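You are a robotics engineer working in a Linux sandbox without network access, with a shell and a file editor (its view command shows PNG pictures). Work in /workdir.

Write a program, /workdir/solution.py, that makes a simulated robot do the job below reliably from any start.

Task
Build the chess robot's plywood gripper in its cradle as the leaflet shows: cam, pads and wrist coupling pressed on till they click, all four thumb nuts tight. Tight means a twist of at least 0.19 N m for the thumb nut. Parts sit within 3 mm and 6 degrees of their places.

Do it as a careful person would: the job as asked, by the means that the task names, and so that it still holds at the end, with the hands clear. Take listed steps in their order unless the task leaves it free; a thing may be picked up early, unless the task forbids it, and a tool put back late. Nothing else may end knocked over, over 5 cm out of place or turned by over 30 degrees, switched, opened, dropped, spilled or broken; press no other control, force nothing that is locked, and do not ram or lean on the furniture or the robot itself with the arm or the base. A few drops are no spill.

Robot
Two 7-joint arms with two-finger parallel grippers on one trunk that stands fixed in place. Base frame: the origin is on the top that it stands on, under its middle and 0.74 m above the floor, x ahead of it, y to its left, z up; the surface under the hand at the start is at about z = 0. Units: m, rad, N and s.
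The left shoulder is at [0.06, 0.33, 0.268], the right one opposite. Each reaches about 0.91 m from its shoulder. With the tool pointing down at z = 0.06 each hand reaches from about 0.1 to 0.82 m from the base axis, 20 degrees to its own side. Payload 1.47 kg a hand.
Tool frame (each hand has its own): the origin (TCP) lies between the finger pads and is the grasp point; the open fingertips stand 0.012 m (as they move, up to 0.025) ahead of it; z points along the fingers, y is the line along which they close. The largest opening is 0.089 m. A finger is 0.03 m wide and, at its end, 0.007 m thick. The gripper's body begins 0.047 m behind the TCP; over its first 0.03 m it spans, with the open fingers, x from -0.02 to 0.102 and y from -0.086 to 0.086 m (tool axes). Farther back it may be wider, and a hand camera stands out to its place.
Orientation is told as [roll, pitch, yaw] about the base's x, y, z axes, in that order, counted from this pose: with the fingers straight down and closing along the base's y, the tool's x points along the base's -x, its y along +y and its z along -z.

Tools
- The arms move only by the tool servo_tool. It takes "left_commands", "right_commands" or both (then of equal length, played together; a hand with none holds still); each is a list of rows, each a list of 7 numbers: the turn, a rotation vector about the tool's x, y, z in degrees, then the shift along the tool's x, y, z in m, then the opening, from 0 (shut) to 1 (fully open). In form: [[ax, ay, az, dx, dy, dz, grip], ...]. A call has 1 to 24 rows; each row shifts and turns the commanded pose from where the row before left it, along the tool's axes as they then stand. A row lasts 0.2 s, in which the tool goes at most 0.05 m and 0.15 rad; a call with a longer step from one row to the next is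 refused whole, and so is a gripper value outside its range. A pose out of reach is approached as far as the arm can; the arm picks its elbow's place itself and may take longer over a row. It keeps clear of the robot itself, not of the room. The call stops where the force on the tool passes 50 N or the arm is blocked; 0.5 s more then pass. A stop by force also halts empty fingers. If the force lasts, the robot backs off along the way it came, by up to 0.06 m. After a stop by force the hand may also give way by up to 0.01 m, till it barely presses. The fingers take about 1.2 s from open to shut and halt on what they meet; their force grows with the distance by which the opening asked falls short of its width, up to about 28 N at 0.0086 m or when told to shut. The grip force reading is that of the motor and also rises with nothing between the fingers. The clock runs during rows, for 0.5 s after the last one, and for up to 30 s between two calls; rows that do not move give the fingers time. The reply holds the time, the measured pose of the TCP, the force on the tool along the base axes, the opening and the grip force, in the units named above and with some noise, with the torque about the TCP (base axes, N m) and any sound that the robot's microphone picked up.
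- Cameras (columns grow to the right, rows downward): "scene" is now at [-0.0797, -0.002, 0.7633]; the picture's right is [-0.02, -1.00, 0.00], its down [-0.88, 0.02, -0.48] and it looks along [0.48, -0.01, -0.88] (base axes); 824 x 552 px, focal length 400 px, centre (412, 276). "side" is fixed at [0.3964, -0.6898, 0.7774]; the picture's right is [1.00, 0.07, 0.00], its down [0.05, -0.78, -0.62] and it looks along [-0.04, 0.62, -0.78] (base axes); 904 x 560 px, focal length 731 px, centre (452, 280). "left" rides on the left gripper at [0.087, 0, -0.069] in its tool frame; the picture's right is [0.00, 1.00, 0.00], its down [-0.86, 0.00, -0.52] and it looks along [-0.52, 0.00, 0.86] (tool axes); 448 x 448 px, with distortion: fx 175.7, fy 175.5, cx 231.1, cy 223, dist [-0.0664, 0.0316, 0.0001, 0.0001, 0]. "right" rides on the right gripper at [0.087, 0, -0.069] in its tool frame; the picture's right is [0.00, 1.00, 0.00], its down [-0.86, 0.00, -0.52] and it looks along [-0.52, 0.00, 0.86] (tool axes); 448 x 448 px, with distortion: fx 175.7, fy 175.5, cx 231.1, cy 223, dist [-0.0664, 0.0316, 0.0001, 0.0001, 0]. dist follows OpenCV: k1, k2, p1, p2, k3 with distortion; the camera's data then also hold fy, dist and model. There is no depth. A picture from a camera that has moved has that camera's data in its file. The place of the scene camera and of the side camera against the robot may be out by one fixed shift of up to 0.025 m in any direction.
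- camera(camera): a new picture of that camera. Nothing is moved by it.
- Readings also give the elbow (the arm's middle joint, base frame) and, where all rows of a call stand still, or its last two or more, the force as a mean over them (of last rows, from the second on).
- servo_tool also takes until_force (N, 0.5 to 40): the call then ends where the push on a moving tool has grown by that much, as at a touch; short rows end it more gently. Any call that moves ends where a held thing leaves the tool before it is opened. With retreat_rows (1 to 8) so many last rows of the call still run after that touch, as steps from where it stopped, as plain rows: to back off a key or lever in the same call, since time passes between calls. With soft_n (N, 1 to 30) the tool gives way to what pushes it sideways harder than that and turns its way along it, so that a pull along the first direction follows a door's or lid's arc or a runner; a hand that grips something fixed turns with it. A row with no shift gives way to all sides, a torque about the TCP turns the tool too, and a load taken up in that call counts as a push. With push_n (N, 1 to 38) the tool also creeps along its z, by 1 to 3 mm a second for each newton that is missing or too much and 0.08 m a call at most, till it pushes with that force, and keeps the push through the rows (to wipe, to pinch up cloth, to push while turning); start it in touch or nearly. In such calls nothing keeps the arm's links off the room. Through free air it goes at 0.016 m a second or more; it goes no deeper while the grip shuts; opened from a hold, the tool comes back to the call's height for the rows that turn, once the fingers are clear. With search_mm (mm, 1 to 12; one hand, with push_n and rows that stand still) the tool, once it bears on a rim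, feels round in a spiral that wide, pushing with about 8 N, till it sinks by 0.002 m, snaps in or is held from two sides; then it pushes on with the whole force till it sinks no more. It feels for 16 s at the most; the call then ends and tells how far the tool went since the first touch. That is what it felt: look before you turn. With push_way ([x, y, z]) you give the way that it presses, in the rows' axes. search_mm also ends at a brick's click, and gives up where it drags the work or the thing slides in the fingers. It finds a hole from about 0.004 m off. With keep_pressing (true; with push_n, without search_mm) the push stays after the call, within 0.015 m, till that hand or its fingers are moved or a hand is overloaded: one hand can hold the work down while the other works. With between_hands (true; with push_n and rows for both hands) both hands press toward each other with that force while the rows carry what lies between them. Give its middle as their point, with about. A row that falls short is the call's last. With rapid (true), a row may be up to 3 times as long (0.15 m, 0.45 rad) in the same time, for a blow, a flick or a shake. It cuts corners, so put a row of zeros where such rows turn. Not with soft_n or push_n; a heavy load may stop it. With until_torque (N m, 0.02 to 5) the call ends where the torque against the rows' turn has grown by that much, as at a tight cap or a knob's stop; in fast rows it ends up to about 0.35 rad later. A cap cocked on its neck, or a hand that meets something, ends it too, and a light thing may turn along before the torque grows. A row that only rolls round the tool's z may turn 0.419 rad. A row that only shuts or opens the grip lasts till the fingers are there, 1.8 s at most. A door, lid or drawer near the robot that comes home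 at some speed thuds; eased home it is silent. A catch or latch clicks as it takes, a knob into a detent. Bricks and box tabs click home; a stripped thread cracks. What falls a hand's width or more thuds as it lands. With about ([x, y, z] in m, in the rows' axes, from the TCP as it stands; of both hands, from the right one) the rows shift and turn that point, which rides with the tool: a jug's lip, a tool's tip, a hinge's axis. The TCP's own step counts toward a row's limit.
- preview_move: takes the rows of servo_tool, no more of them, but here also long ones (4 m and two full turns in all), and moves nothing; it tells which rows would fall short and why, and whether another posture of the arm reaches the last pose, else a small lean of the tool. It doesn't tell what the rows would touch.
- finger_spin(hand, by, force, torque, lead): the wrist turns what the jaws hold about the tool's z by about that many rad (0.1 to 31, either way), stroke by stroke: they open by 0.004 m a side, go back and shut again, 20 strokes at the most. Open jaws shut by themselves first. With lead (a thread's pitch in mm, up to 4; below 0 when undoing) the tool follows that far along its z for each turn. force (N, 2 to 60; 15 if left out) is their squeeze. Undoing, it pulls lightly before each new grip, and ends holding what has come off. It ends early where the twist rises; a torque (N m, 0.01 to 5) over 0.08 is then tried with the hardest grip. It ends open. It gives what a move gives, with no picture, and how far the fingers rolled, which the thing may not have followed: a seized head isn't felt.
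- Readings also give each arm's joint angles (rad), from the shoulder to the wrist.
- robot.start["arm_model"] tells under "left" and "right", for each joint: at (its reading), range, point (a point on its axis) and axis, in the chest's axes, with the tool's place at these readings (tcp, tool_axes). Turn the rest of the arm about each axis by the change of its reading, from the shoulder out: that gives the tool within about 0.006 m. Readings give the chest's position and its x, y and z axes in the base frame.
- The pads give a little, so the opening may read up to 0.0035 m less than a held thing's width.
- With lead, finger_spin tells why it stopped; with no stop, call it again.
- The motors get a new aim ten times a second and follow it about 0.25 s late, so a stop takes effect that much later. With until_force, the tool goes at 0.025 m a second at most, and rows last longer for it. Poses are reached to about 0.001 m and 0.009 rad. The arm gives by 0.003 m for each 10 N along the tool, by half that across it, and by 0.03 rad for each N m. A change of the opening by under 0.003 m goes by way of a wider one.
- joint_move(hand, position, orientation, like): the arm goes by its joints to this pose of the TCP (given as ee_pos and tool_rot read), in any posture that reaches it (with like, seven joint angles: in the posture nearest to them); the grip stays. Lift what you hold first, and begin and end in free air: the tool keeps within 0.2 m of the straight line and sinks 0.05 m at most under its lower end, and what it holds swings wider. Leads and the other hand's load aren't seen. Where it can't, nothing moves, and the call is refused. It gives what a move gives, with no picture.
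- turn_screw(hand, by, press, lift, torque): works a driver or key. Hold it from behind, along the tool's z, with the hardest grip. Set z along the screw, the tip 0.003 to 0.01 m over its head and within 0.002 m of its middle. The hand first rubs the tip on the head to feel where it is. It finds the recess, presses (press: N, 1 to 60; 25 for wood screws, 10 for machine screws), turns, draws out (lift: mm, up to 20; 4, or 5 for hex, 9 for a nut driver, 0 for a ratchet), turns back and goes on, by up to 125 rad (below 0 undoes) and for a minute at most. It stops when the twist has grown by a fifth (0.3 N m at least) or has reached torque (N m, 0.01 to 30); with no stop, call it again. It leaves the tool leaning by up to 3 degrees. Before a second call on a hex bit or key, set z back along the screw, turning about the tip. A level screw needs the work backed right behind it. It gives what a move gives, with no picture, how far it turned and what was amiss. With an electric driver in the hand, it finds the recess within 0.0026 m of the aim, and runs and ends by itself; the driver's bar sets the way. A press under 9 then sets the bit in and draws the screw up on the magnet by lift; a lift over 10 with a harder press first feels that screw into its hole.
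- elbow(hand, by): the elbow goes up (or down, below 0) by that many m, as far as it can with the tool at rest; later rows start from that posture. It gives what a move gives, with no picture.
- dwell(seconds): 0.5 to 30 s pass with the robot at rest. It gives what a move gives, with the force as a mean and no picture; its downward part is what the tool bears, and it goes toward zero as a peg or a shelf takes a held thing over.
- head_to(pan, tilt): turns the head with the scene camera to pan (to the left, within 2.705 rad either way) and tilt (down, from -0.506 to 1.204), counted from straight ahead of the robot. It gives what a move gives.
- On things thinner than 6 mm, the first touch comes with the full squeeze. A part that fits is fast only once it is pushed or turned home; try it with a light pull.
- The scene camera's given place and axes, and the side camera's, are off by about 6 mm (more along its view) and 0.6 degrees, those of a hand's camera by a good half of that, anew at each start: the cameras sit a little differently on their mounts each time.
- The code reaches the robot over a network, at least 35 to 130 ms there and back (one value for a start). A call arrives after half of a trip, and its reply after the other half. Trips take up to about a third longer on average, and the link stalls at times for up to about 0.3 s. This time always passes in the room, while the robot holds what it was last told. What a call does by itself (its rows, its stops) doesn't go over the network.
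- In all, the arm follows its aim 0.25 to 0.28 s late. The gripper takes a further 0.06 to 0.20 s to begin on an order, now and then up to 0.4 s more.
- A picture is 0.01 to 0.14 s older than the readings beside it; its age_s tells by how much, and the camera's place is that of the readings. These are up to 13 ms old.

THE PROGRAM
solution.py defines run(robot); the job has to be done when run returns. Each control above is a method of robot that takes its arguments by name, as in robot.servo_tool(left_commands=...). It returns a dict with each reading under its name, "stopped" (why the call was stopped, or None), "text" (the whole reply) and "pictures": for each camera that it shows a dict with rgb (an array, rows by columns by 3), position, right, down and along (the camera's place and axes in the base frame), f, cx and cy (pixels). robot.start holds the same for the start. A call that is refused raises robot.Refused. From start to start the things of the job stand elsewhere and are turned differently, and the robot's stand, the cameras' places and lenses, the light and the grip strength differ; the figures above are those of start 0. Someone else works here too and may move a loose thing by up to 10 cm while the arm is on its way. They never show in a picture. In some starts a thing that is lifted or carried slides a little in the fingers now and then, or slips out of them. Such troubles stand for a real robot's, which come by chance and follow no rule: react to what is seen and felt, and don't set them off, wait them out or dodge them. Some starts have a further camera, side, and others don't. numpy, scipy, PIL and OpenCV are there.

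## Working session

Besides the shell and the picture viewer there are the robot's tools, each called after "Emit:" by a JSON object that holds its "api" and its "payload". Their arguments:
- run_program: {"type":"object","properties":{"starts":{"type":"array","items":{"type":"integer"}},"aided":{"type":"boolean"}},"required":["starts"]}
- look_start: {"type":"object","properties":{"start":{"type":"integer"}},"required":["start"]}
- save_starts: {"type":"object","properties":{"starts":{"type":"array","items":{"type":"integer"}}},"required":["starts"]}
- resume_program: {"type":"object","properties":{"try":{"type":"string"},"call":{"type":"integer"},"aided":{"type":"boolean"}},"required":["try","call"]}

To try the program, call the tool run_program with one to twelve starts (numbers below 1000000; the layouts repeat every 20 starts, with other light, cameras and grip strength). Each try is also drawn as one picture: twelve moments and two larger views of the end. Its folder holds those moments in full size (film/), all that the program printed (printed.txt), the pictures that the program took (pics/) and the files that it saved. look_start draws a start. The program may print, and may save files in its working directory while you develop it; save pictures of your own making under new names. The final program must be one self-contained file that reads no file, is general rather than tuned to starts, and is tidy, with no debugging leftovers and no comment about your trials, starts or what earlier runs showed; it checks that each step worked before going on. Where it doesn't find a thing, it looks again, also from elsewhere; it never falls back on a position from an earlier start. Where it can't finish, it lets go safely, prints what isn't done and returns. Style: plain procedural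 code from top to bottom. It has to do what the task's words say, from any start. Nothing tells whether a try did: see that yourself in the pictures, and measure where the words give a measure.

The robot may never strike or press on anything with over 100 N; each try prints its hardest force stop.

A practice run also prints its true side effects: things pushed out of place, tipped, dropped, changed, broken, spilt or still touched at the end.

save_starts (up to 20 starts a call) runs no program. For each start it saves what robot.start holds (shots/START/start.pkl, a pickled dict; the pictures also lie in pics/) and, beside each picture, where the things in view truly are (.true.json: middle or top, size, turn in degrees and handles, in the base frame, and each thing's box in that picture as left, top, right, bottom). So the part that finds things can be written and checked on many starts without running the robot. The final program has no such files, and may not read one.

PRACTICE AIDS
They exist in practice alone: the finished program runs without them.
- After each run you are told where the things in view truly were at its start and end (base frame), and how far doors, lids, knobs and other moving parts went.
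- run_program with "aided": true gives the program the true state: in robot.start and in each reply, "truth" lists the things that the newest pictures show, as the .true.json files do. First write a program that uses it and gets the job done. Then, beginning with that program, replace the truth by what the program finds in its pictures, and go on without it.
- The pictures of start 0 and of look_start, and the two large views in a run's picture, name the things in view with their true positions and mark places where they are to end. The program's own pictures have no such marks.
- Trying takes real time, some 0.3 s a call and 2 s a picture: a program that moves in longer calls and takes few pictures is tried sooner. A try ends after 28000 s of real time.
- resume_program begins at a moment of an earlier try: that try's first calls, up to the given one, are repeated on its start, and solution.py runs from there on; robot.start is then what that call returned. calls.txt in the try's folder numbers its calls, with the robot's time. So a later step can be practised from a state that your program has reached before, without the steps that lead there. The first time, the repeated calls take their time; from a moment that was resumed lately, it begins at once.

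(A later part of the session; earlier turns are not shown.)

```bash
cd /workdir/dev; cat p8_grip.py
```

```text
# ---------------------------------------------------------------- gripping, and standing parts upright

ALONG, ACROSS = np.eye(3)[:2]
ANY_WAY = range(0, 360, 15)
FITTING = {  # the grip with which an upright part is fitted: x and height of the fingertips, width (mm), yaws (degrees)
    "servo": (-8, 11, 20, (0, 180)), "cam": (0, 2, 28, (0, 180)), "bush": (0, 16, 20, ANY_WAY),
    "left finger": (0, 2, 34, (0, 180, 18, 162, -18, -162)), "right finger": (0, 2, 34, (0, 180, 18, 162, -18, -162)),
    "collar": (0, 2, 20, ANY_WAY), "pad": (0, 3, 18, ANY_WAY), "spacer": (0, 39.5, 14, ANY_WAY),
    "cover": (0, 9, 14, ANY_WAY), "nut": (0, 3, 26, ANY_WAY), "coupling": (0, 3, 36, ANY_WAY),
}
ALIKE_AFTER = {"servo": 360, "left finger": 360, "right finger": 360, "cam": 180, "cover": 90}  # degrees
FINGER_HOLDS = [((0, 0, z), ACROSS, 34) for z in (6, 9)] + [((x, 0, 8), axis, width) for x in (-33, 33)
                                                            for axis, width in ((ACROSS, 14), (UP, 12))]
HOLDS = {  # where else the pads can close: point (mm), axis (None for any that crosses the bore), width (mm)
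    "servo": [((0, 0, 13), ACROSS, 20), ((0, 0, 13), ALONG, 40), ((8, 0, 12), UP, 24)],
    "cam": [((0, 0, 7), ACROSS, 28), ((0, 0, 7), ALONG, 44),
            *(((x, y, 6), UP, 12) for x, y in polygon(1, 8) * [17, 9])],
    "bush": [((0, 0, z), None, 20) for z in (10, 19)],
    "left finger": FINGER_HOLDS, "right finger": FINGER_HOLDS,
    "collar": [((0, 0, z), None, 20) for z in (3, 6)] + [((x, y, 4.5), UP, 9) for x, y in polygon(9.3, 8)],
    "pad": [((0, 0, z), None, 18) for z in (4, 10)] + [((x, y, 7), UP, 14) for x, y in polygon(7, 8)],
    "spacer": [((0, 0, z), None, 14) for z in (11, 24, 38)],
    "cover": [((0, 0, 17), None, 14)],
    "nut": [((0, 0, z), None, 26) for z in (4.7, 8, 11)] + [((x, y, 6.5), UP, 13) for x, y in polygon(4, 4)],
    "coupling": [((0, 0, z), None, 36) for z in (6, 12)],
}
SETTLES = {  # the tilt (degrees) and the drop (mm) from which a part still comes to stand
    "spacer": (0, 0), "bush": (10, 2), "pad": (15, 3), "servo": (20, 3),
}
SPARES = ((16 * MM, 3.5 * MM), (10 * MM, 2.5 * MM), (7 * MM, 1.2 * MM))  # spare opening, and room round the hand
WORK_ZONE = make_shape([box(-130, 75, -75, 75, 0, 80)], step=0.01)
LEANS = (-32, -24, -16, 0, 16, 32, 40, 48)
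APPROACH = 0.047
NUDGES = ((40 * MM, MM), (18 * MM, 5 * MM))  # a push's length, and how far the part may have to dodge on its way


def clearance(tool, opening, without):
    """The hand's least gap to anything but one thing; the fingertips may come 2 mm nearer from above."""
    shape, pose = hand_at(opening), raised(tool, 2 * MM)
    return min(gap_between(shape, pose, *obstacle) for obstacle in obstacles(without))


def hidden_share(thing, pose, tool):
    """How much of a part at this pose other things hide from the hand's camera."""
    points, eye = apply(pose, SHAPES[thing["kind"]]["point"][::5]), apply(tool, CAMERA)
    return np.mean(np.any([hidden(solids, apply(inverse(other), points), apply(inverse(other), eye))
                           for solids, other in blockers_near(pose[:3, 3], thing)], axis=0))


def over(tool):
    """The pose from which the open fingers slide down on both sides of a part."""
    return shifted(tool, APPROACH * unit(UP - tool[:3, 1] * tool[2, 1]))


def reaches(hand, tool, opening):
    return can_go(hand, over(tool), opening, 2 * MM, [tool])


def first_way(tools):
    """The first hand that gets down to one of these poses, and that pose."""
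    for hand, tool in itertools.product(hands_in_turn(), tools):
        if posture(hand, [station_over(tool), over(tool), tool]) is not None:
            return hand, tool
    raise Trouble("neither arm reaches")


def plan_fitting(thing, seat):
    """Hand, grip, spare opening and turned seat with which an upright part goes straight to its place, or None."""
    x, tip, width, yaws = FITTING[thing["kind"]]
    grips = {yaw: frame([x * MM, 0, tip * MM + tip_reach(width * MM)], tool_axes(np.radians(yaw))) for yaw in yaws}

    def best_yaws(pose, opening, margin):
        rooms = {yaw: clearance(pose @ grips[yaw], opening, thing) for yaw in yaws}
        return sorted((yaw for yaw in yaws if rooms[yaw] > margin), key=lambda yaw: -min(rooms[yaw] / MM, 4)
                      + 4 * hidden_share(thing, pose, pose @ grips[yaw]) + 0.1 * (pose @ grips[yaw])[0, 0])

    @functools.cache
    def in_reach(hand, yaw, seated):
        return reaches(hand, (seat if seated else thing["pose"]) @ grips[yaw], (width + 10) * MM)

    ends = best_yaws(seat, (width + 6) * MM, MM)
    for spare, margin in SPARES:
        starts = best_yaws(thing["pose"], width * MM + spare, margin)
        for hand, end, start in itertools.product(hands_in_turn(), ends, starts):
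            alike = (end - start) % ALIKE_AFTER.get(thing["kind"], 1) == 0
            if alike and in_reach(hand, start, False) and in_reach(hand, end, True):
                return hand, grips[start], spare, seat @ frame(axes=spin(np.radians(end - start)))
    return None


def toward(source, target, angle):
    """A unit vector turned toward another, by the angle at most."""
    vector = turn_of(aligning(source, target))
    return turn(unit(vector) * min(angle, np.linalg.norm(vector))) @ source


def closing_ways(pose, axis, width):
    """Pairs of an axis across the part and a direction near it along which the fingers may close."""
    skews = (0, 0.3, 0.55) if width < 15 * MM else (0, 0.3)
    if axis is None:
        level = unit(np.cross(pose[:3, 2], UP + 1e-3 * pose[:3, 0]))
        ways = [(way, way) for way in (turn(pose[:3, 2] * np.radians(angle)) @ level for angle in range(0, 360, 15))]
    else:
        ways = [(way, toward(way, unit(way * [1, 1, 0]), angle))
                for way in (pose[:3, :3] @ axis, -pose[:3, :3] @ axis) for angle in skews]
    return [(way, closing) for way, closing in ways if abs(closing[2]) < 0.6]


def releases(kind, in_tool, opening, upward):
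    """Ways to let a held part go so that it stands, or else gets halfway or stays as it lay: cost, upward, drop."""
    bore, options = in_tool[:3, 2], []
    tilt, drop = SETTLES.get(kind, (30, 5))
    ends = [(bore, 0)]
    if kind in REVERSIBLE and kind not in CLICKING:
        ends.append((-bore, 60 if ROOM["moves"] < 4 else 15))
    goals = [(end, left, detour) for end, detour in ends for left in np.radians([0, tilt / 2, tilt])]
    if bore @ upward < -0.5:
        goals += [(side * unit(np.cross(bore, ACROSS)), 0, 20) for side in (1, -1)]
    for goal, left, detour in [*goals, (upward, 0, 40)]:
        up = toward(goal, -UP, left)
        fall = np.min(apply(in_tool, SHAPES[kind]["corners"]) @ up) - np.min(hand_at(opening)["corners"] @ up)
        fall = max(0, fall / MM + 1.5)
        if up[2] < -0.25 and fall <= drop:
            topple = np.linalg.norm(up - goal) * (2 + SHAPES[kind]["radius"] / (5 * MM))
            options.append((detour + topple + fall / 2 + (up[0] / 0.8) ** 4 + (up[1] / 0.4) ** 2, up, fall * MM))
    return options


def odd_grips(thing):
    """All grips with a way to let go, the soundest first: cost, tool, width, the part in the tool, upward, drop."""
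    grips, pose = [], thing["pose"]
    depths = np.array([12, 9, 7, 5, 4, 3])
    for point, axis, width in HOLDS[thing["kind"]]:
        point, width = apply(pose, np.multiply(point, MM)), width * MM
        for (way, closing), lean in itertools.product(closing_ways(pose, axis, width), LEANS):
            down = unit(closing * closing[2] - UP)
            axes = np.stack([np.cross(closing, down), closing, down], 1) @ turn([0, np.radians(lean), 0])
            squared = frame(point, aligning(way, closing)) @ frame(-point) @ pose
            for x in (0, 2.5, -2.5, 6, -6, 9, -9, 11.5, -11.5):
                positions = point - (np.outer(depths * MM, -UP) + [x * MM, 0, tip_reach(width)]) @ axes.T
                corners = placed(hand_at(width + 10 * MM)["corners"], axes, positions)
                for number in np.flatnonzero((corners[..., 2] - floor_height(corners)).min(1) > 0.8 * MM)[:1]:
                    tool = frame(positions[number], axes)
                    cost = (lean / 25) ** 2 + (x / 9) ** 2 + 12 / depths[number]
                    cost += 3 * abs(closing[2]) + 20 * (1 - way @ closing)
                    options = releases(thing["kind"], inverse(tool) @ squared, width + 12 * MM, axes[2])
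                    if options:
                        extra, up, drop = min(options, key=lambda option: option[0])
                        grips.append((cost + extra, tool, width, inverse(tool) @ squared, up, drop))
    return sorted(grips, key=lambda grip: grip[0])


def room_map(thing):
    """For the mat's points in steps of 4 mm, the distance to the next other thing, peg or rim."""
    points = grid((-0.2, -0.38, 0.004), (0.1, 0.38, 0.004), 4 * MM)[:, :, 0]
    rim = np.minimum(0.15 - np.abs(points[..., 0] + 0.05), 0.38 - np.abs(points[..., 1]))
    others = [(WORK_ZONE, ROOM["base"]), *obstacles(thing, False)]
    return np.min([rim, *(depth_outside(shape["solids"], apply(inverse(pose) @ ROOM["base"], points))
                          for shape, pose in others)], axis=0)


def free_place(hand, thing, in_tool, width, up, drop, room):
    """A tool pose that puts a held part on a bare patch of the mat, or None."""
    shape, base, options = SHAPES[thing["kind"]], ROOM["base"], []
    spots = grid((-0.17, -0.34, 0), (0.07, 0.34, 0), 0.02).reshape(-1, 3)
    for yaw in np.radians(range(0, 360, 30)):
        turned = frame(axes=spin(yaw) @ aligning(up, UP))
        points = apply(turned @ in_tool, shape["corners"])
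        shift = UP * drop - [*(points.min(0) + points.max(0))[:2] / 2, points[:, 2].min()]
        cells = np.rint(((points[::3] + shift + spots[:, None])[..., :2] + [0.2, 0.38]) / (4 * MM)).astype(int)
        gaps = room.take(np.ravel_multi_index(cells.T, room.shape, mode="clip")).min(0)
        costs = 0.12 * np.linalg.norm(spots - [-0.05, SIDE[hand] * 0.2, 0], axis=1) - np.minimum(gaps, 0.04)
        options += [(costs[number], base @ shifted(turned, spots[number] + shift))
                    for number in np.argsort(costs)[:12:2] if gaps[number] > 8 * MM]
    for _, tool in sorted(options, key=lambda option: option[0]):
        if clearance(raised(tool, 4 * MM), width + 12 * MM, thing) > 5 * MM and reaches(hand, tool, width + 12 * MM):
            return tool
    return None


def plan_resettling(thing):
    """Hand, grip, width and spare opening to take a part as it lies, and how and where to set it down, or None."""
    room, hopeless = room_map(thing), set()
    options = [(grip[0] + 4 * number, *SPARES[number], *grip[1:]) for grip in odd_grips(thing) for number in range(3)]
    for _, spare, margin, tool, width, in_tool, up, drop in sorted(options, key=lambda option: option[0]):
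        shape = hand_at(width + spare)
        if (clearance(tool, width + spare, thing) > min(margin, 2.5 * MM) and is_clear(shape, over(tool), 2 * MM)
                and gap_between(shape, tool, SHAPES[thing["kind"]], thing["pose"]) > 1.5 * MM):
            for hand in hands_in_turn():
                likeness = (hand, *np.rint(tool[:3, 1:3] / 0.25).flat, *np.rint(up / 0.25))
                if likeness not in hopeless and reaches(hand, tool, width + spare):
                    place = free_place(hand, thing, in_tool, width, up, drop, room)
                    if place is not None:
                        return hand, inverse(thing["pose"]) @ tool, width, spare, in_tool, place, drop
                hopeless.add(likeness)
    return None


def nudges(thing):
    """Strokes of the shut fingers that push a part toward open space, the best first: first pose and shift."""
    shape, middle, options = SHAPES[thing["kind"]], middle_of(thing), []
    points = apply(thing["pose"], shape["point"]) - middle * [1, 1, 0]
    heights = np.linspace(points[:, 2].min() + 4 * MM, points[:, 2].max() - 3 * MM, 4)
    for (length, squeeze), way in itertools.product(NUDGES, np.c_[polygon(1, 24), np.zeros(24)]):
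        path = [shifted(thing["pose"], way * length * share + UP * 2 * MM) for share in (0.2, 0.5, 1)]
        if all(is_clear(shape, pose, -squeeze, thing) for pose in path):
            side = np.cross(UP, way)
            room = min(0.04, *(gap_between(shape, path[-1], *obstacle) for obstacle in obstacles(thing, False)))
            rear = np.min(points[np.abs(points @ side) < 0.02] @ way)
            for quarter, aside, height in itertools.product(range(4), (0, 5 * MM, -5 * MM), heights):
                spot = middle + way * (rear - (18, 10)[quarter % 2] * MM) + side * aside
                tool = frame([*spot[:2], height + tip_reach(0)], tool_axes(heading(way) + quarter * np.pi / 2))
                options.append((2 * length + room - 0.3 * (height + abs(aside)), tool, way * length))
    return [option[1:] for option in sorted(options, key=lambda option: -option[0])]


def shows_colour(view, thing):
    """Whether one picture shows the part's colour where its top should be."""
    sort_colours([view])
    points = top_points(thing["kind"], thing["pose"])
    pixels = np.rint(project(view, points[in_sight(view, points, blockers_near(middle_of(thing), thing))])).astype(int)
    numbers = [COLOURS.index(colour) for colour in TINTS[thing["kind"]]]
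    return len(pixels) < 4 or np.isin(view["colours"][pixels[:, 1], pixels[:, 0]], numbers).mean() > 0.3


def reach_down(hand, tool):
    """Slides the open fingers down to a pose; where they meet something, that place is kept off from then on."""
    nearly = shifted(tool, 0.3 * (tool_pose(hand) - tool)[:3, 3])
    unhindered = all(move(hand, goal, 4 * MM, within=2.5 * MM if goal is tool else 1, until_force=4)
                     for goal in (nearly, tool))
    if gap(tool_pose(hand), tool) > 3.5 * MM:
        if unhindered:
            raise out_of_reach(hand, tool)
        LOG("met", pp(inverse(tool) @ tool_pose(hand)), reading(hand, "contact_force"), extra())
        half, tip = reading(hand, "opening") / MM / 2 + 4, tip_reach(reading(hand, "opening")) / MM
        under_tips = make_shape([box(-9, 9, y - 2, y + 2, tip, tip + 9) for y in (half, -half)])
        ROOM["felt"].append((under_tips, tool_pose(hand)))
        raise Trouble("the fingers met something on their way down")


def pick(hand, thing, grip, width, spare):
    """Closes the fingers on a part, after a look that it still lies there."""
    seen = thing["pose"]
    go_to(hand, over(seen @ grip), [seen @ grip], width + spare)
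    view = take_view(hand)
    thing["moved"] = True
    edges = refit(thing, [view], FLAT) if is_upright(thing) or "finger" in thing["kind"] else 1.0
    if edges < 0.25 or gap_xy(seen, thing["pose"]) > 3 * MM or not shows_colour(view, thing):
        raise Trouble(f"the {thing['kind']} is not where it was seen")
    reach_down(hand, thing["pose"] @ grip)
    opening = set_opening(hand, 0)
    LOG("closed", opening, width, pp(inverse(thing["pose"] @ grip) @ tool_pose(hand)))
    if abs(opening - width) > 6 * MM:
        set_opening(hand, width + spare)
        if opening < 3 * MM:
            ROOM["bare"].append((thing["kind"], middle_of(thing)))
        raise Trouble(f"the fingers missed the {thing['kind']}")
    in_tool = inverse(grip)
    in_tool[[0, 2], 3] = (inverse(tool_pose(hand)) @ thing["pose"])[[0, 2], 3]
    ARM["held"] = {"hand": hand, "thing": thing, "width": opening, "in tool": in_tool, "lost": False,
                   "camera": inverse(view["tool"]) @ camera_pose(view)}


def lift(height=APPROACH):
    came_up = move_up(ARM["held"]["hand"], height)
    check_hold()
    if not came_up:
        raise Trouble(f"the {ARM['held']['thing']['kind']} does not come up")


def let_go(spare):
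    ARM["held"]["thing"]["pose"] = held_pose()
    held, ARM["held"] = ARM["held"], None
    set_opening(held["hand"], held["width"] + spare)


def draw_back(hand):
    move(hand, over(tool_pose(hand)), rest=1)


def set_down(place, drop):
    """Lowers the held part on to the mat till it touches, and lets go."""
    hand = ARM["held"]["hand"]
    go_to(hand, raised(place, 0.03), [place])
    move(hand, raised(place, 0 if drop else -6 * MM), 3 * MM, until_force=3)
    LOG("set down", pp(inverse(place) @ tool_pose(hand)), extra())
    let_go(12 * MM)
    draw_back(hand)


def resettle(thing):
    """Takes a part that leans, lies or is hard to get at and stands it on a bare patch; False where no grip serves."""
    plan = plan_resettling(thing)
    if plan is None:
        return False
    hand, grip, width, spare, in_tool, place, drop = plan
    LOG("resettle", thing["kind"], hand, "part", pp(thing["pose"]), "z", thing["pose"][:3, 2], "to", (place @ in_tool)[:3, 2], "tool", pp(thing["pose"] @ grip), "in tool", pp(in_tool), "place", pp(place), "drop", drop, spare)
    pick(hand, thing, grip, width, spare)
    ARM["held"]["in tool"] = in_tool
    ROOM["moves"] += 1
    lift()
    set_down(place, drop)
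    return True


def nudge(thing):
    """Pushes a part that no grip can get at a little way; False where there is no room for that either."""
    for tool, stroke in nudges(thing):
        if all(is_clear(hand_at(0), shifted(tool, stroke * share), 1.2 * MM, thing) for share in (0, 0.5, 1)):
            for hand in hands_in_turn():
                if can_go(hand, over(tool), 0, 2 * MM, [tool, shifted(tool, stroke)]):
                    LOG("nudge", thing["kind"], hand, pp(thing["pose"]), pp(tool), stroke)
                    thing["moved"] = True
                    go_to(hand, over(tool), [tool], 0)
                    reach_down(hand, tool)
                    move(hand, shifted(tool, stroke), 3 * MM, until_force=4)
                    draw_back(hand)
                    return True
    return False


def free_hands():
    """Sets down what a hand still holds, and lifts the hands off the work."""
    held = ARM["held"]
    if is_holding():
        lift(0.08)
        up = tool_pose(held["hand"])[2, :3]
        place = free_place(held["hand"], held["thing"], held["in tool"], held["width"], up, 0, room_map(held["thing"]))
        if place is None:
            raise Trouble(f"there is no room to set the {held['thing']['kind']} down")
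        set_down(place, 0)
    elif held:
        held["thing"]["pose"], ARM["held"] = held_pose(), None
    for hand in ARM["at work"]:
        if tool_pose(hand)[2, 3] < 0.11:
            draw_back(hand)
```

```bash
cd /workdir/dev; cat p9_build.py
```

```text
# ---------------------------------------------------------------- the assembly

STEPS = [  # the leaflet's order: kind, what it sits on, seat (mm), height over the seat at which it meets its pin (mm)
    ("plate", None, (0, 0, 0), 0),
    ("servo", "plate", (30, 0, 9), 6),
    ("cam", "servo", (*SHAFT, 35.5), 8),
    *(("bush", "plate", (*at, 9), 47) for at in PIVOTS),
    ("left finger", "plate", (*PIVOTS[0], 35), 21),
    ("right finger", "plate", (*PIVOTS[1], 35), 21),
    *(("collar", "plate", (*at, 47.5), 8.5) for at in PIVOTS),
    ("pad", "left finger", (*np.add(PIVOTS[0], FINGER_TIP), 47), 11),
    ("pad", "right finger", (*np.add(PIVOTS[1], FINGER_TIP), 47), 11),
    *(("spacer", "plate", (*at, 9), 69.5) for at in STUDS),
    ("cover", "plate", (0, 0, 58), 20),
    *(("nut", "plate", (*at, 70), 8.5) for at in STUDS),
    ("coupling", "cover", (0, 0, 65), 16),
]
SEATED = np.array([0.6 * MM, 0.6 * MM, 0.1 * MM, 1e-5, 1e-5, 0.01])  # how freely a fit may shift and turn a built part
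SWINGS = sorted(range(-10, 11, 2), key=abs)  # degrees by which a finger may have swung on its bush
NECK = 12.5 * MM  # the height over its seat at which a finger meets its bush
DABS = np.vstack([np.zeros((2, 2)), polygon(0.7, 6), polygon(1.3, 12), polygon(1.9, 16)]) * MM
THREAD = 6 * MM  # a nut's way from the thread's start to the cover
PITCH = 1 * MM
STROKE, PULL = 5.5, 0.3  # the wrist's whole turn, and a short one
RESISTING, TIGHT = 0.12, 0.21  # a nut's twist on meeting the cover; the twist asked for, with an allowance for noise
DOUBTS = []  # what could not be made sure of


def survey():
    """Finds the cradle, calibrates both hand cameras on it and finds all parts."""
    place_room(find_mat())
    place_leaflet(ROOM["base"] @ frame([0.11, 0, -MAT_TOP]))
    views = []
    for hand in HANDS:
        close, wide = calibration_views(hand), survey_views(hand)
        place_room(calibrate(close + wide[:6:5], ROOM["base"]))
        learn_colours(hand, wide)
        views += close + wide
    sort_colours(views)
    place_leaflet(find_leaflet(views))
    find_parts(views)


def get_bearings():
    for _ in range(3):
        try:
            survey()
            return
        except Exception as trouble:
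            print(f"Looking anew, as {trouble}.")
    raise Trouble("the workplace is not to be made out")


def built_parts():
    return sorted((thing for thing in THINGS if "step" in thing), key=lambda thing: thing["step"])


def built(kind):
    return next(thing for thing in built_parts() if thing["kind"] == kind)


def steps_left():
    return sorted(set(range(len(STEPS))) - {thing["step"] for thing in built_parts() if not thing.get("slack")})


def refit_built(thing, views):
    """Finds a built part within its play; a finger may have swung, and its pad with it."""
    offsets = [frame()]
    if "finger" in thing["kind"]:
        offsets = [frame(axes=spin(angle)) for angle in np.radians(SWINGS)]
    if thing["kind"] == "pad":
        offsets = [frame([0, FINGER_TIP[0] * angle * MM, 0]) for angle in np.radians(SWINGS)]
    if len(offsets) > 1:
        thing["pose"] = thing["seat"]
    return refit(thing, views, SEATED, offsets)


def seat_as_seen(step, seat, view):
    """The seat as the part that carries it stands now."""
    carrier = built(STEPS[step][1])
    refit_built(carrier, [view])
    return carrier["pose"] @ inverse(carrier["seat"]) @ seat


def look_at_hold():
    """Finds the held part between the fingers, in which it may have slid."""
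    check_hold()
    held, view = ARM["held"], take_view(ARM["held"]["hand"])
    thing = held["thing"]
    thing["pose"] = camera_pose(view) @ inverse(held["camera"]) @ held["in tool"]
    play = {"cam": 0.07, "left finger": 0.02, "right finger": 0.02}.get(thing["kind"], 0.005)
    skews = [frame(axes=spin(angle)) for angle in (0, play, -play)]
    firm = refit(thing, [view], [0.6 * MM, 0.6 * MM, 0.1 * MM, 1e-3, 1e-3, play], skews)
    pose, to_tool = thing["pose"], inverse(view["tool"]) @ thing["pose"]
    slides = [inverse(to_tool) @ frame([x * MM, 0, z * MM], turn([0, pitch, 0])) @ to_tool
              for x, z, pitch in ((0, 0, 0), (4, 0, 0), (-4, 0, 0), (0, 4, 0), (0, 0, 0.15), (0, 0, -0.15))]
    if refit(thing, [view], [2 * MM, 2 * MM, 2 * MM, 0.05, 0.05, 0.05], slides) < firm + 0.15:
        thing["pose"] = pose
    held.update({"in tool": inverse(view["tool"]) @ thing["pose"], "camera": inverse(view["tool"]) @ camera_pose(view)})
    return view


def height_over(seat):
    return held_pose()[2, 3] - seat[2, 3]


def sink(seat, height, step, force=3):
    """Lowers the held part in such steps to a height over its seat; False where it met something."""
    unhindered = move_up(ARM["held"]["hand"], height - height_over(seat), step=step, until_force=force)
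    check_hold()
    return unhindered


def dab_on(seat):
    """Feels for the bush with light dabs ever farther out, as a finger tips in the jaws when pressed on the rim."""
    hand, level = ARM["held"]["hand"], NECK + MM
    tool = seat @ inverse(ARM["held"]["in tool"])
    for offset in DABS:
        for height in (level + 1.2 * MM, level - 1.2 * MM):
            move_exactly(hand, shifted(tool, [*offset, height]))
        LOG("dab", round(level / MM, 1), pp(inverse(seat) @ held_pose())[:3], reading(hand, "contact_force"))
        if height_over(seat) < level - 0.7 * MM:
            if sink(seat, NECK - 3.5 * MM, 0.4 * MM, 2):
                return True
            level = height_over(seat)
    return False


def twist_off(carrier):
    """Draws a part that has not clicked off its pin, turning it to and fro so that its carrier stays down."""
    hand = ARM["held"]["hand"]
    grip, axis = ARM["grip"][hand], ARM["held"]["in tool"][:3, 3].tolist()
    for _ in range(4):
        let_in = tool_pose(hand)
        set_opening(hand, ARM["held"]["width"] + 6 * MM)
        move_exactly(hand, let_in)
        set_opening(hand, 0)
        for _ in range(2):
            send(hand, [[0, 0, 7 * way, 0, 0, -0.4 * MM, grip] for way in [1, 1, -1, -1, -1, -1, 1, 1] * 2], about=axis)
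        view = look_at_hold()
        lying = refit_built(carrier, [view])
        LOG("twisted off", lying, truths("pad"), truths("finger"))
        if lying > 0.45:
            return
        move(hand, raised(let_in, -2 * MM), until_force=4)


def set_on(step, seat):
    """Sets the held part on its pin and pushes it home, or a nut down to its thread."""
    held = ARM["held"]
    hand, kind, rim = held["hand"], held["thing"]["kind"], STEPS[step][3] * MM
    go_to(hand, raised(seat, rim + 7 * MM) @ inverse(held["in tool"]), [seat @ inverse(held["in tool"])])
    built("plate")["moved"] = True
    for width in (3, 3, 5):
        view = look_at_hold()
        goal, to_tool = seat_as_seen(step, seat, view), inverse(held["in tool"])
        if tilt_of(goal @ to_tool @ frame(axes=FINGERS_DOWN)) > 0.1:
            raise Trouble(f"the {kind} has turned in the fingers")
        move_exactly(hand, raised(goal, rim + 2.5 * MM) @ to_tool)
        LOG("centred", pp(inverse(goal) @ held_pose()))
        ARM["clicked"] = False
        if "finger" in kind:
            if sink(goal, NECK + 3 * MM, 2 * MM) and dab_on(goal):
                sink(goal, -2 * MM, 1.5 * MM)
        elif sink(goal, rim - 2.5 * MM, 0.7 * MM):
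            sink(goal, -3 * MM, 3.5 * MM, 4)
        LOG("touched", pp(inverse(goal) @ held_pose()))
        if height_over(goal) > 2.5 * MM and not ARM["clicked"] and "finger" not in kind:
            push(hand, 9, search_mm=width)
            LOG("searched", pp(inverse(goal) @ held_pose()))
        if kind in CLICKING and (ARM["clicked"] or height_over(goal) < rim - 3 * MM):
            for force in (10, 15, 20):
                push(hand, force)
                LOG("pressed", pp(inverse(goal) @ held_pose()))
                if ARM["clicked"]:
                    return
        elif 1.2 * MM < height_over(goal) < min(rim, NECK) - 3.5 * MM:
            push(hand, 6)
            LOG("homed", pp(inverse(goal) @ held_pose()))
        if height_over(goal) < 2.5 * MM:
            if kind not in CLICKING:
                return
            if gap_xy(seat_as_seen(step, seat, look_at_hold()), held_pose()) < 3.5 * MM:
                twist_off(built(STEPS[step][1]))
                held["in tool"] = turned_over(kind, held["in tool"])
                raise Trouble(f"the {kind} does not click this way up")
        lift(rim + 7 * MM - height_over(goal))
    raise Trouble(f"the {kind} does not go on")


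def look_back(hand, thing):
    """Lifts the hand off a part that has been fitted; unless the part shows on its seat, the work is to be checked."""
    thing["pose"] = thing["seat"]
    draw_back(hand)
    built("plate")["moved"] = refit_built(thing, [take_view(hand)]) < 0.35
    LOG("truth", truths(thing["kind"]), truths("finger") + truths("pad") if thing["step"] > 5 else "")


def roll(hand, angle, pitch=0.0, **options):
    """Turns the tool about its own axis, following a thread of this pitch; tells how far it turned."""
    count, start = int(abs(angle) / 0.4) + 1, reading(hand, "joint angles")[6]
    row = [0, 0, np.degrees(angle / count), 0, 0, pitch * angle / count / (2 * np.pi), ARM["grip"][hand]]
    send(hand, [row] * count, **options)
    return abs(reading(hand, "joint angles")[6] - start)


def wrench(hand, twists):
    """One stroke with the hardest grip: fast till the nut resists, then in short pulls, noting the twist of each.

    True once several pulls have shown it tight.  A new grip can turn it back a little, so six must follow that.
    """
    set_opening(hand, 0)
    LOG("gripped", reading(hand, "opening"), reading(hand, "grip_force"), reading(hand, "contact_force"), nut_yaw(hand))
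    left = STROKE
    if max(twists, default=0) < TIGHT:
        left -= roll(hand, STROKE, PITCH, until_torque=RESISTING)
    LOG("ran", round(STROKE - left, 2), reading(hand, "moment")[2], nut_yaw(hand))
    for pulls in range(1, int(left / PULL) + 1):
        roll(hand, PULL)
        twist = reading(hand, "moment")[2]
        LOG("pull", twist, nut_yaw(hand), reading(hand, "opening"), reading(hand, "contact_force"))
        if twists or twist > RESISTING:
            twists.append(twist)
        if pulls >= 6 and len(twists) >= 8 and sorted(twists)[-4] > TIGHT:
            return True
    return False


def tighten(nut):
    """Runs a nut down its thread with a light grip, then turns it on till it is tight."""
    width, twists, tight = FITTING["nut"][2] * MM, [], False
    over_stud = nut["pose"][:3, 3] * [1, 1, 0] + UP * (nut["seat"][2, 3] - 0.5 * MM + tip_reach(width))
    hand, tool = nut["slack"], frame(over_stud, tool_pose(nut["slack"])[:3, :3])
    if gap(tool_pose(hand), tool) > 0.07:
        hand, tool = first_way([frame(over_stud, tool_axes(yaw)) for yaw in (0, 1.5, -1.5)])
        go_to(hand, over(tool), [tool])
    set_opening(hand, width + 9 * MM)
    reach_down(hand, tool)
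    way = -np.sign(forward(hand, reading(hand, "joint angles"))[2][6, 2])
    for _ in range(16):
        roll(hand, -STROKE / 2 - way * reading(hand, "joint angles")[6])
        move_exactly(hand, frame(over_stud, tool_axes(heading(tool_pose(hand)[:3, 1]) - np.pi / 2)))
        lower = raised(nut["pose"], -STROKE / (2 * np.pi) * PITCH)
        if lower[2, 3] > nut["seat"][2, 3] - THREAD:
            set_opening(hand, width - 3.5 * MM)
            roll(hand, STROKE, PITCH)
            nut["pose"] = lower
        else:
            tight = wrench(hand, twists)
        set_opening(hand, width + 9 * MM)
        if tight or len(twists) > 54:
            print(f"The nut took four pulls of {sorted(twists)[-4]:.2f} N m or more.")
            if not tight:
                DOUBTS.append("a nut may not be tight, as the fingers slip on it")
            nut.update(slack=None, seat=raised(nut["seat"], -THREAD))
            look_back(hand, nut)
            return
    raise Trouble("a nut does not get tight")


def fit_part(thing, step):
    """Carries an upright part to its seat and fits it; False where the hand cannot do that from where it lies."""
    kind = thing["kind"]
    seat = ROOM["base"] @ frame(np.multiply(STEPS[step][2], MM))
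    plan = plan_fitting(thing, seat)
    if plan is None:
        return False
    hand, grip, spare, turned = plan
    LOG("fit", kind, hand, "part", pp(thing["pose"]), "tool", pp(thing["pose"] @ grip), "seat tool", pp(turned @ grip), spare)
    pick(hand, thing, grip, FITTING[kind][2] * MM, spare)
    lift()
    set_on(step, turned)
    let_go({"nut": 9, "left finger": 4, "right finger": 4}.get(kind, 7) * MM)
    ROOM.update(felt=[], moves=0)
    thing.update(step=step, seat=seat if kind in ROUND else turned, sure=1.0, moved=False, slack=kind == "nut" and hand)
    look_back(hand, thing)
    print(f"The {kind} is on{', with a click' if kind in CLICKING else ''}.")
    if kind in ("pad", "coupling") and not any(STEPS[later][0] == kind for later in steps_left()):
        built("plate")["jostled"] = True
    return True


def seek_displaced(thing, views):
    """Seeks a built part that does not show on its seat; where it is found elsewhere, it is to be fitted again."""
    known = [other for other in THINGS if other["kind"] == thing["kind"]]
    THINGS[:] = [other for other in THINGS if other is not thing]
    find_parts(views, middle_of(built("plate")))
    if missing(thing["kind"], 0.5) > 0:
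        search_table(0.0)
    finds = [other for other in THINGS if other["kind"] == thing["kind"] and not any(other is old for old in known)]
    on_seat = [find for find in finds if gap(find["pose"], thing["seat"]) < 3.5 * MM]
    if on_seat or all(find["sure"] < 0.5 for find in finds):
        THINGS[:] = [other for other in THINGS if not any(other is find for find in on_seat or finds)] + [thing]
        thing["pose"] = thing["seat"]


def check_work():
    """Looks the assembly over, for parts that have left their seats or have fallen on it."""
    plate, doubtful = built("plate"), []
    views = views_round(middle_of(plate), 0.21)
    for thing in built_parts():
        score, blockers = refit_built(thing, views), blockers_near(middle_of(thing), thing)
        in_view = sum(len(visible_edges(SHAPES[thing["kind"]], thing["pose"], view, blockers)) for view in views)
        LOG("checked", thing["kind"], round(score, 2), in_view)
        if score < 0.4 and in_view > 100 and thing is not plate:
            doubtful.append(thing)
        thing["moved"] = False
    for thing in doubtful:
        seek_displaced(thing, views)
    find_parts(views, middle_of(plate))


def draw_straight(pad, place):
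    """Takes hold of a pad where it stands and draws it to its place."""
    _, tip, width, _ = FITTING["pad"]
    grips = [frame([0, 0, tip * MM + tip_reach(width * MM)], tool_axes(yaw)) for yaw in (0, 0.7, -0.7, 1.5)]
    hand, tool = first_way(sorted((pad["pose"] @ grip for grip in grips),
                                  key=lambda tool: -min(clearance(tool, (width + 10) * MM, pad), 2 * MM)))
    go_to(hand, raised(tool, 0.02), [tool], (width + 10) * MM)
    reach_down(hand, tool)
    set_opening(hand, (width - 3.5) * MM)
    move_exactly(hand, shifted(tool, (place - pad["pose"])[:3, 3] * [1, 1, 0]))
    set_opening(hand, (width + 8) * MM)
    pad["pose"] = place
    draw_back(hand)


def straighten_fingers():
    """Looks whether the fingers have swung aside on their bushes, and draws them back by their pads."""
    plate = built("plate")
    pads = [thing for thing in built_parts() if thing["kind"] == "pad"]
    for limit in (1.6 * MM, 1.6 * MM, 2.2 * MM, 2.2 * MM):
        views = views_from(hands_in_turn()[0], [viewpoint(apply(plate["pose"], [-0.09, 0, 0.05]), 0.17, 0, 0, 170)])
        for thing in (plate, *pads):
            refit_built(thing, views)
        on_plate = [plate["pose"] @ inverse(plate["seat"]) @ pad["seat"] for pad in pads]
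        places = [(pad, shifted(place, (pad["seat"] - place)[:3, 3] / 3)) for pad, place in zip(pads, on_plate)]
        crooked = [(pad, place) for pad, place in places if abs((inverse(place) @ pad["pose"])[1, 3]) > limit]
        LOG("pads", [pp(inverse(place) @ pad["pose"])[:2] for pad, place in places], truths("pad"))
        if not crooked:
            return
        for pad, place in crooked:
            draw_straight(pad, place)
    if not steps_left():
        DOUBTS.append("its fingers may not be straight")


def press_again():
    """Presses with shut fingers on each clicking part that lies open, since one of them has popped."""
    hand, ARM["popped"] = hands_in_turn()[0], False
    for thing in built_parts():
        tool = frame(apply(thing["pose"], 2 * SHAPES[thing["kind"]]["middle"]) + UP * tip_reach(0), tool_axes(0))
        if thing["kind"] in CLICKING and is_clear(hand_at(0), raised(tool, 0.01), 2 * MM, thing):
            go_to(hand, raised(tool, 0.01), [tool], 0)
            move(hand, raised(tool, -3 * MM), MM, until_force=3)
            push(hand, 15)
            draw_back(hand)


def in_the_way():
    """Loose parts so near the cradle that the growing assembly would shut them in."""
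    return [thing for thing in THINGS if "step" not in thing and thing["kind"] != "cover" and not thing.get("stays")
            and gap_between(WORK_ZONE, ROOM["base"], SHAPES[thing["kind"]], thing["pose"]) < 0]


def take_up(thing, step=None):
    """Looks closer at a doubtful part, or fits it, or else stands it up on a bare patch; False where nothing serves."""
    if not thing["close"] and (thing["sure"] < 0.5 or not is_upright(thing)):
        thing["moved"] = True
        return True
    return step is not None and is_upright(thing) and fit_part(thing, step) or resettle(thing)


def work_on(step, mishaps):
    """Does the next thing that a step of the leaflet needs."""
    free_hands()
    kind, plate = STEPS[step][0], built("plate")
    moved = [thing for thing in THINGS if thing.get("moved") and "step" not in thing]
    loose = [thing for thing in THINGS if thing["kind"] == kind and "step" not in thing]
    slack = [thing for thing in THINGS if thing.get("slack")]
    if moved:
        look_round(moved[0])
    elif plate.get("moved"):
        check_work()
    elif plate.get("jostled"):
        plate["jostled"] = mishaps < 3
        straighten_fingers()
        plate.update(jostled=False, moved=not steps_left())
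    elif ARM["popped"]:
        press_again()
        plate["jostled"] = True
    elif slack:
        tighten(slack[0])
    elif not loose:
        check_work()
        if missing(kind) > 0:
            search_table(0.02 * (-1) ** mishaps)
        if missing(kind) > 0:
            raise Trouble(f"no {kind} is to be found")
    elif in_the_way():
        thing = min(in_the_way(), key=lambda thing: SHAPES[thing["kind"]]["radius"])
        thing["stays"] = not take_up(thing, step if thing["kind"] == kind else None)
    else:
        thing = max(loose, key=lambda thing: thing["sure"] + is_upright(thing))
        if not take_up(thing, step) and not nudge(thing):
            ROOM["felt"].clear()
            others = [other for other in THINGS if other is not thing and "step" not in other]
            for other in sorted(others, key=lambda other: gap(other["pose"], thing["pose"]))[:1]:
                if gap(other["pose"], thing["pose"]) < 0.12:
                    take_up(other)
            raise Trouble(f"no grip on the {kind} has room")


def assemble():
    """Works through the leaflet, trying anew after each mishap."""
    rounds, mishaps = np.zeros((2, len(STEPS)), int)
    while steps_left() or built("plate").get("jostled") or built("plate").get("moved") or ARM["popped"]:
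        step = min(steps_left(), default=0)
        rounds[step] += 1
        if rounds[step] > 40 or mishaps[step] > 8:
            raise Trouble(f"the {STEPS[step][0]} could not be fitted" if step else "the pads are not straight")
        try:
            work_on(step, mishaps[step])
        except Exception as trouble:
            mishaps[step] += 1
            print(f"Trying again, as {trouble}.")


def withdraw():
    """Lets go of anything still held and lifts the hands clear."""
    try:
        free_hands()
        for hand in ARM["at work"]:
            rise(hand)
    except Exception as trouble:
        print(f"The hands are not clear, as {trouble}.")


def run(robot):
    ARM["robot"] = robot
    note(robot.start)
    for hand in HANDS:
        ARM["grip"][hand] = min(1.0, float(reading(hand, "opening")) / (WIDEST - MM))
    try:
        get_bearings()
        assemble()
        print("The gripper is built" + "".join(f", but {doubt}" for doubt in DOUBTS) + ".")
    except Exception as trouble:
        print(f"Stopped, as {trouble}.  Not done: {', '.join(STEPS[step][0] for step in steps_left())}.")
    withdraw()
```

```bash
cd /workdir/dev; cat p4_arm.py; cat p5_room.py
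```

```text
# ---------------------------------------------------------------- the arms

FINGERS_DOWN = np.diag([-1.0, 1.0, -1.0])
WIDEST = 0.089
CAMERA = np.array([0.087, 0, -0.069])  # in the tool frame
ARM = {"robot": None, "reading": None, "grip": {}, "at work": set(HANDS), "held": None,
       "clicked": False, "popped": False}


def reading(hand, name):
    return np.array(ARM["reading"][f"{hand}_{name}"])


def hands_in_turn():
    return sorted(HANDS, key=lambda hand: hand not in ARM["at work"])


def tool_pose(hand):
    axes = Rotation.from_euler("xyz", reading(hand, "tool_rot")).as_matrix() @ FINGERS_DOWN
    return frame(reading(hand, "ee_pos"), axes)


def tool_axes(yaw, lean=0.0):
    """Fingers down, turned by yaw; a lean above zero raises the camera."""
    return spin(yaw) @ FINGERS_DOWN @ turn([0, lean, 0])


def forward(hand, joints):
    """The tool's pose, and a point and the direction of each joint's axis."""
    start = ARM["robot"].start
    model = start["arm_model"][hand]
    pose, points, axes = frame(start["chest position"]), [], []
    for point, axis, angle in zip(np.array(model["point"]), unit(np.array(model["axis"])), joints - model["at"]):
        points.append(apply(pose, point))
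        axes.append(pose[:3, :3] @ axis)
        step = turn(axis * angle)
        pose = pose @ frame(point - step @ point, step)
    return pose @ frame(model["tcp"], np.transpose(model["tool_axes"])), np.array(points), np.array(axes)


def shoulder(hand):
    start = ARM["robot"].start
    return np.add(start["chest position"], start["arm_model"][hand]["point"][0])


def solve_joints(hand, target, swivel, seed=None):
    """Joint angles for a tool pose with the third joint at swivel, or None."""
    side = -SIDE[hand]
    azimuth = heading(target[:3, 3] - shoulder(hand))
    roll = wrap(side * (azimuth - heading(target[:3, 1]) + np.pi / 2) - np.pi)
    joints = np.array([side * azimuth - swivel, 0.0, swivel, 1.9, 0.0, 1.2, roll] if seed is None else seed)
    joints[2] = swivel
    free = [0, 1, 3, 4, 5, 6]
    for _ in range(25):
        pose, points, axes = forward(hand, joints)
        error = np.r_[target[:3, 3] - pose[:3, 3], 0.3 * cv2.Rodrigues(target[:3, :3] @ pose[:3, :3].T)[0][:, 0]]
        if np.linalg.norm(error) < 3e-4:
            if seed is None:
                joints[6] = wrap(joints[6])
            low, high = np.transpose(ARM["robot"].start["arm_model"][hand]["range"])
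            return joints if np.all((joints > low + 0.15) & (joints < high - 0.15)) and abs(joints[5]) > 0.25 else None
        rates = np.vstack([np.cross(axes, pose[:3, 3] - points).T, 0.3 * axes.T])[:, free]
        step = np.linalg.solve(rates.T @ rates + 1e-4 * np.eye(6), rates.T @ error)
        joints[free] += step * min(1, 0.4 / np.abs(step).max())
    return None


def note(reply):
    ARM["reading"] = reply
    heard = reply["text"].partition("heard:")[2].partition("\n")[0]
    for sound in re.findall("snap|click|pop", heard):
        ARM.update(clicked=sound != "pop", popped=ARM["popped"] or sound == "pop")
    if ARM["held"] and "left the tool" in (reply.get("stopped") or ""):
        ARM["held"]["lost"] = True
    return reply


def rows_between(start, end, grip, step):
    vector = turn_of(start[:3, :3].T @ end[:3, :3])
    shift = end[:3, 3] - start[:3, 3]
    count = max(1, int(np.ceil(max(np.linalg.norm(shift) / step, np.linalg.norm(vector) / 0.14))))
    return [[*np.degrees(vector / count), *((start[:3, :3] @ turn(vector * i / count)).T @ shift / count), grip]
            for i in range(count)]


def still(hand, count):
    return [[0, 0, 0, 0, 0, 0, ARM["grip"][hand]]] * count


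def send(hand, rows, **options):
    rows = [[float(value) for value in row] for row in rows]
    return note(ARM["robot"].servo_tool(**{f"{hand}_commands": rows}, **options))


def move(hand, target, step=0.049, rest=0, within=1.0, **options):
    """A straight line in such steps, made good where it does not end within so much; False where it was stopped."""
    for _ in range(2):
        rows = rows_between(tool_pose(hand), target, ARM["grip"][hand], step) + still(hand, rest)
        if any(send(hand, rows[first:first + 24], **options)["stopped"] for first in range(0, len(rows), 24)):
            return False
        if gap(tool_pose(hand), target) < within:
            break
    return True


def move_up(hand, height, **options):
    return move(hand, raised(tool_pose(hand), height), **options)


def move_joints(hand, tool, like):
    angles = Rotation.from_matrix(tool[:3, :3] @ FINGERS_DOWN).as_euler("xyz")
    reply = note(ARM["robot"].joint_move(hand=hand, position=tool[:3, 3].tolist(), orientation=angles.tolist(),
                                         like=like.tolist()))
    if reply["stopped"]:
        check_hold()
        raise Trouble(f"the {hand} arm was stopped on its way")


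def move_exactly(hand, tool):
    """A short move through free air, by the joints, which is the more exact way."""
    try:
        move_joints(hand, tool, reading(hand, "joint angles"))
    except ARM["robot"].Refused:
        move(hand, tool, rest=1)


def push(hand, force, **options):
    """Presses straight down."""
    send(hand, still(hand, 3), push_n=force, push_way=(-tool_pose(hand)[2, :3]).tolist(), **options)
    check_hold()


def set_opening(hand, width):
    ARM["grip"][hand] = float(np.clip(width / WIDEST, 0, 1))
    send(hand, still(hand, 1))
    return float(reading(hand, "opening"))


def is_holding():
    held = ARM["held"]
    return bool(held) and not held["lost"] and reading(held["hand"], "opening") > held["width"] - 5 * MM


def check_hold():
    if ARM["held"] and not is_holding():
        raise Trouble(f"the {ARM['held']['thing']['kind']} has slipped out")


def held_pose():
    return tool_pose(ARM["held"]["hand"]) @ ARM["held"]["in tool"]


def take_view(hand):
    time.sleep(0.3)
    picture = ARM["robot"].camera(camera=hand)["pictures"][hand]
    return make_view(hand, picture, tool_pose(hand), float(reading(hand, "opening")))


# ---------------------------------------------------------------- the room: mat, base plate, leaflet

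ROOM = {
    "base": None,  # the base plate's pose
    "cast": {},  # each camera's colour cast
    "fixed": {},  # the furniture: shape and pose by name
    "relief": np.zeros((1, 1)),  # the assembly's heights
    "felt": [],  # unseen things that the fingers have met
    "barred": [],  # poses that a hand did not get to
    "bare": [],  # places where a part was sought in vain
    "moves": 0,  # how often parts were set down since one was last fitted
}
THINGS = []  # the parts that lie about or sit in the assembly: kind, pose, how sure, and step if built
MAT = make_shape([box(-200, 100, -380, 380, -14, 0)], step=12 * MM)
PALETTE = {  # logarithms of red and of blue over green, counted from the mean of mat and table
    "ground": [(-0.05, -0.175), (0, 0), (0.05, 0.175)],
    "orange": [(0.9, -0.8), (0.75, -0.52), (1.1, -0.7)],
    "red": [(1.2, -0.08), (0.85, -0.03)],
    "brass": [(0.47, -0.66), (0.5, -1.0), (0.15, -0.7)],
    "blue": [(-0.17, 0.48), (0, 0.41)],
    "wood": [(0.35, -0.26), (0.44, -0.36)],
    "grey": [(0.27, 0), (0.3, -0.07)],
}
COLOURS = [*PALETTE, "white"]


def chroma(rgb):
    logs = np.log(rgb + 4)
    return logs[..., ::2] - logs[..., 1:2]


def grid(low, high, step):
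    return np.stack(np.meshgrid(*[np.arange(a, b + 1e-9, step) for a, b in zip(low, high)], indexing="ij"), -1)


def clear_pixels(view, pixels):
    """Which pixels lie in the picture and off the open fingers."""
    across, down = pixels[..., 0], pixels[..., 1]
    between = np.abs(across - view["centre"][0]) < 50
    return (across > 3) & (across < 444) & (down > 3) & (down < np.where(between, 350, 250))


def plan_chroma(views, points):
    """The middling chroma of points over the views; not a number where none shows them."""
    layers = []
    for view in views:
        pixels = project(view, points)
        layers.append(np.where(clear_pixels(view, pixels)[..., None], chroma(sample(view["rgb"], pixels)), np.nan))
    layers = np.sort(layers, axis=0)
    middle = np.sum(~np.isnan(layers), axis=0, keepdims=True) // 2
    return np.take_along_axis(layers, middle, axis=0)[0]


def largest_patch(mask):
    labels, _ = ndimage.label(mask)
    return labels == np.argmax(np.bincount(labels.ravel(), mask.ravel()))


def find_base(views):
    """The base plate's pose from the green mat that carries its cradle, or None."""
    points = grid((0.08, -0.6, MAT_TOP), (0.7, 0.6, MAT_TOP), 3 * MM)[:, :, 0]
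    colours = plan_chroma(views, points)
    green = largest_patch(ndimage.binary_opening(np.all(colours < -0.08, axis=2), iterations=2))
    middle, (long, short), angle = cv2.minAreaRect(points[green][:, :2].astype(np.float32))
    if abs(max(long, short) - 0.76) > 0.05 or abs(min(long, short) - 0.3) > 0.05:
        return None
    yaw = wrap(2 * np.radians(angle + (90 if long > short else 0))) / 2
    pose = frame([*middle, MAT_TOP], spin(yaw)) @ frame([50 * MM, 0, 0])
    return fit(MAT, pose, views, [10 * MM, 10 * MM, 1e-5, 1e-5, 1e-5, 0.02], (10, 8, 6, 4))


def calibrate(views, rough):
    """Finds one camera's place on its mount, and the base plate's pose, from views all round the plate."""
    mount, fits = MOUNT[views[0]["hand"]], []
    spread = [8 * MM, 8 * MM, 1e-5, 1e-5, 1e-5, 0.02]
    for x, y, along in sorted(itertools.product((0, 8, -8, 16, -16), repeat=3), key=np.linalg.norm):
        mount[:] = [0, 0, along * MM, 0, 0, 0]
        base = fit(BASE, shifted(rough, [x * MM, y * MM, 0]), views, spread, (9, 8, 6, 5, 4, 3), calibrate=True)
        base = fit(BASE, base, views, spread, (3, 2, 1.5, 1.5), calibrate=True)
        fits.append((min(agreement(BASE, base, [view], least=200) for view in views[:4]), base, mount.copy()))
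        worst_view, base, best_mount = max(fits, key=lambda entry: entry[0])
        if len(fits) >= 3 and worst_view > 0.55 - 0.0015 * len(fits):
            mount[:] = best_mount
            return base
    raise Trouble("the base plate is not to be made out")


def learn_colours(hand, views):
    """Notes the chroma halfway between mat and table as this hand's camera sees them."""
    mat = apply(ROOM["base"], grid((-0.19, -0.37, 0), (0.09, 0.37, 0), 0.01))
    table = apply(ROOM["base"], grid((-0.28, -0.25, -MAT_TOP), (-0.21, 0.25, -MAT_TOP), 0.01))
    chromas = [np.nanmedian(plan_chroma(views, points.reshape(-1, 3)), axis=0) for points in (mat, table)]
    ROOM["cast"][hand] = np.mean(chromas, 0).astype(np.float32)


@functools.cache
def palette_table():
    """The number of the nearest colour for chromas from -2 to 2 in steps of 0.02."""
    chromas = grid((-2, -2), (2, 2), 0.02)[:, :, None]
    return np.argmin([dot(chromas - shades, chromas - shades).min(2) for shades in PALETTE.values()], 0)


def sort_colours(views):
    """Gives each view a map with the number of each pixel's colour; grey far brighter than the ground is white."""
    for view in views:
        cells = np.clip((chroma(view["rgb"]) - ROOM["cast"][view["hand"]] + 2.01) / 0.02, 0, 200).astype(int)
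        colours = palette_table()[cells[..., 0], cells[..., 1]].astype(np.uint8)
        ground, light = (colours == 0) + np.float32(0.01), view["rgb"][..., 1]
        usual = cv2.blur(light * ground, (41, 41)) / cv2.blur(ground, (41, 41))
        colours[(colours == COLOURS.index("grey")) & (light > 1.2 * usual)] = COLOURS.index("white")
        view["colours"] = colours


def explain(views, shape, pose, colours):
    """Takes the pixels of these colours within a known shape's outline out of the vote."""
    numbers = [COLOURS.index(colour) for colour in colours]
    for view in views:
        outline = np.zeros_like(view["colours"])
        for wire in shape["wires"]:
            points = apply(pose, wire)
            points = points[apply(inverse(camera_pose(view)), points)[:, 2] > 0.02]
            if len(points):
                hull = cv2.convexHull(np.rint(project(view, points)).astype(np.int32))
                cv2.fillConvexPoly(outline, hull, 1)
                cv2.polylines(outline, [hull], True, 1, 3)
        view["colours"][(outline > 0) & np.isin(view["colours"], numbers)] = len(COLOURS)


def votes(views, points):
    """For each colour of the palette, the share of the near views that show it at each point."""
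    flat = points.reshape(-1, 3)
    counts = np.zeros((len(COLOURS) + 1, len(flat)), np.float32)
    for view in views:
        sight = flat - view["told"][:3, 3]
        near = np.flatnonzero(dot(sight, sight) < 0.37 ** 2)
        pixels = np.rint(project(view, flat[near])).astype(int)
        seen = clear_pixels(view, pixels)
        counts[view["colours"][pixels[seen, 1], pixels[seen, 0]], near[seen]] += 1
    return (counts[:-1] / np.maximum(counts[:-1].sum(0), 2.5)).reshape((-1,) + points.shape[:-1])


def share_of(colours, views, points):
    return votes(views, points)[[COLOURS.index(colour) for colour in colours]].sum(0)


def map_relief():
    """Notes, for each mm round the cradle, the height of what a falling part would land on there, pins apart."""
    cells = apply(ROOM["base"], grid((-0.13, -0.08, 0), (0.08, 0.08, 0), MM)[:, :, 0])
    relief = ROOM["relief"] = np.zeros(cells.shape[:2])
    for shape, pose in [(CRADLE, ROOM["base"]), *((SHAPES[t["kind"]], t["pose"]) for t in THINGS if "step" in t)]:
        points = apply(inverse(pose), cells)
        for solid in shape["solids"]:
            if np.ptp(solid["outline"], axis=0).max() > 8 * MM:
                points[..., 2] = solid["middle"][2]
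                under = depth_outside([solid], points) < -1.5 * MM
                relief[under] = np.maximum(relief[under], pose[2, 3] + solid["high"] - MAT_TOP)


def over_trays(points):
    x, y, _ = np.moveaxis(apply(inverse(ROOM["base"]), points), -1, 0)
    return (np.abs(x) < 0.21) & (y < -0.417)


def floor_height(points):
    """The height of assembly, mat, trays or table under the points."""
    x, y, _ = np.moveaxis(apply(inverse(ROOM["base"]), points), -1, 0)
    cells = ((x / MM + 130.5).astype(int), (y / MM + 80.5).astype(int))
    assembly = ROOM["relief"].take(np.ravel_multi_index(cells, ROOM["relief"].shape, "clip"))
    over_mat = (np.abs(x + 0.05) < 0.15) & (np.abs(y) < 0.38)
    return MAT_TOP * over_mat + 28 * MM * over_trays(points) + assembly


def find_leaflet(views):
    """The pose of the middle of the leaflet's foot, behind the mat."""
    points = apply(ROOM["base"], grid((0.102, -0.5, -MAT_TOP), (0.24, 0.5, -MAT_TOP), 2 * MM)[:, :, 0])
    card = largest_patch(ndimage.binary_opening(share_of(COLOURS[1:], views, points) > 0.6, np.ones((15, 25))))
    columns = np.flatnonzero(card.any(0))
    foot = points[card.argmax(0)[columns], columns]
    foot = foot[np.abs(foot[:, 0] - np.median(foot[:, 0])) < 0.025]
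    along_x, along_y, x, y = cv2.fitLine(foot[:, :2].astype(np.float32), cv2.DIST_L1, 0, 0.01, 0.001)[:, 0]
    middle = (foot[0, 1] + foot[-1, 1]) / 2
    return frame([x + (middle - y) * along_x / along_y, middle, 0], spin(-np.arctan(along_x / along_y)))
```

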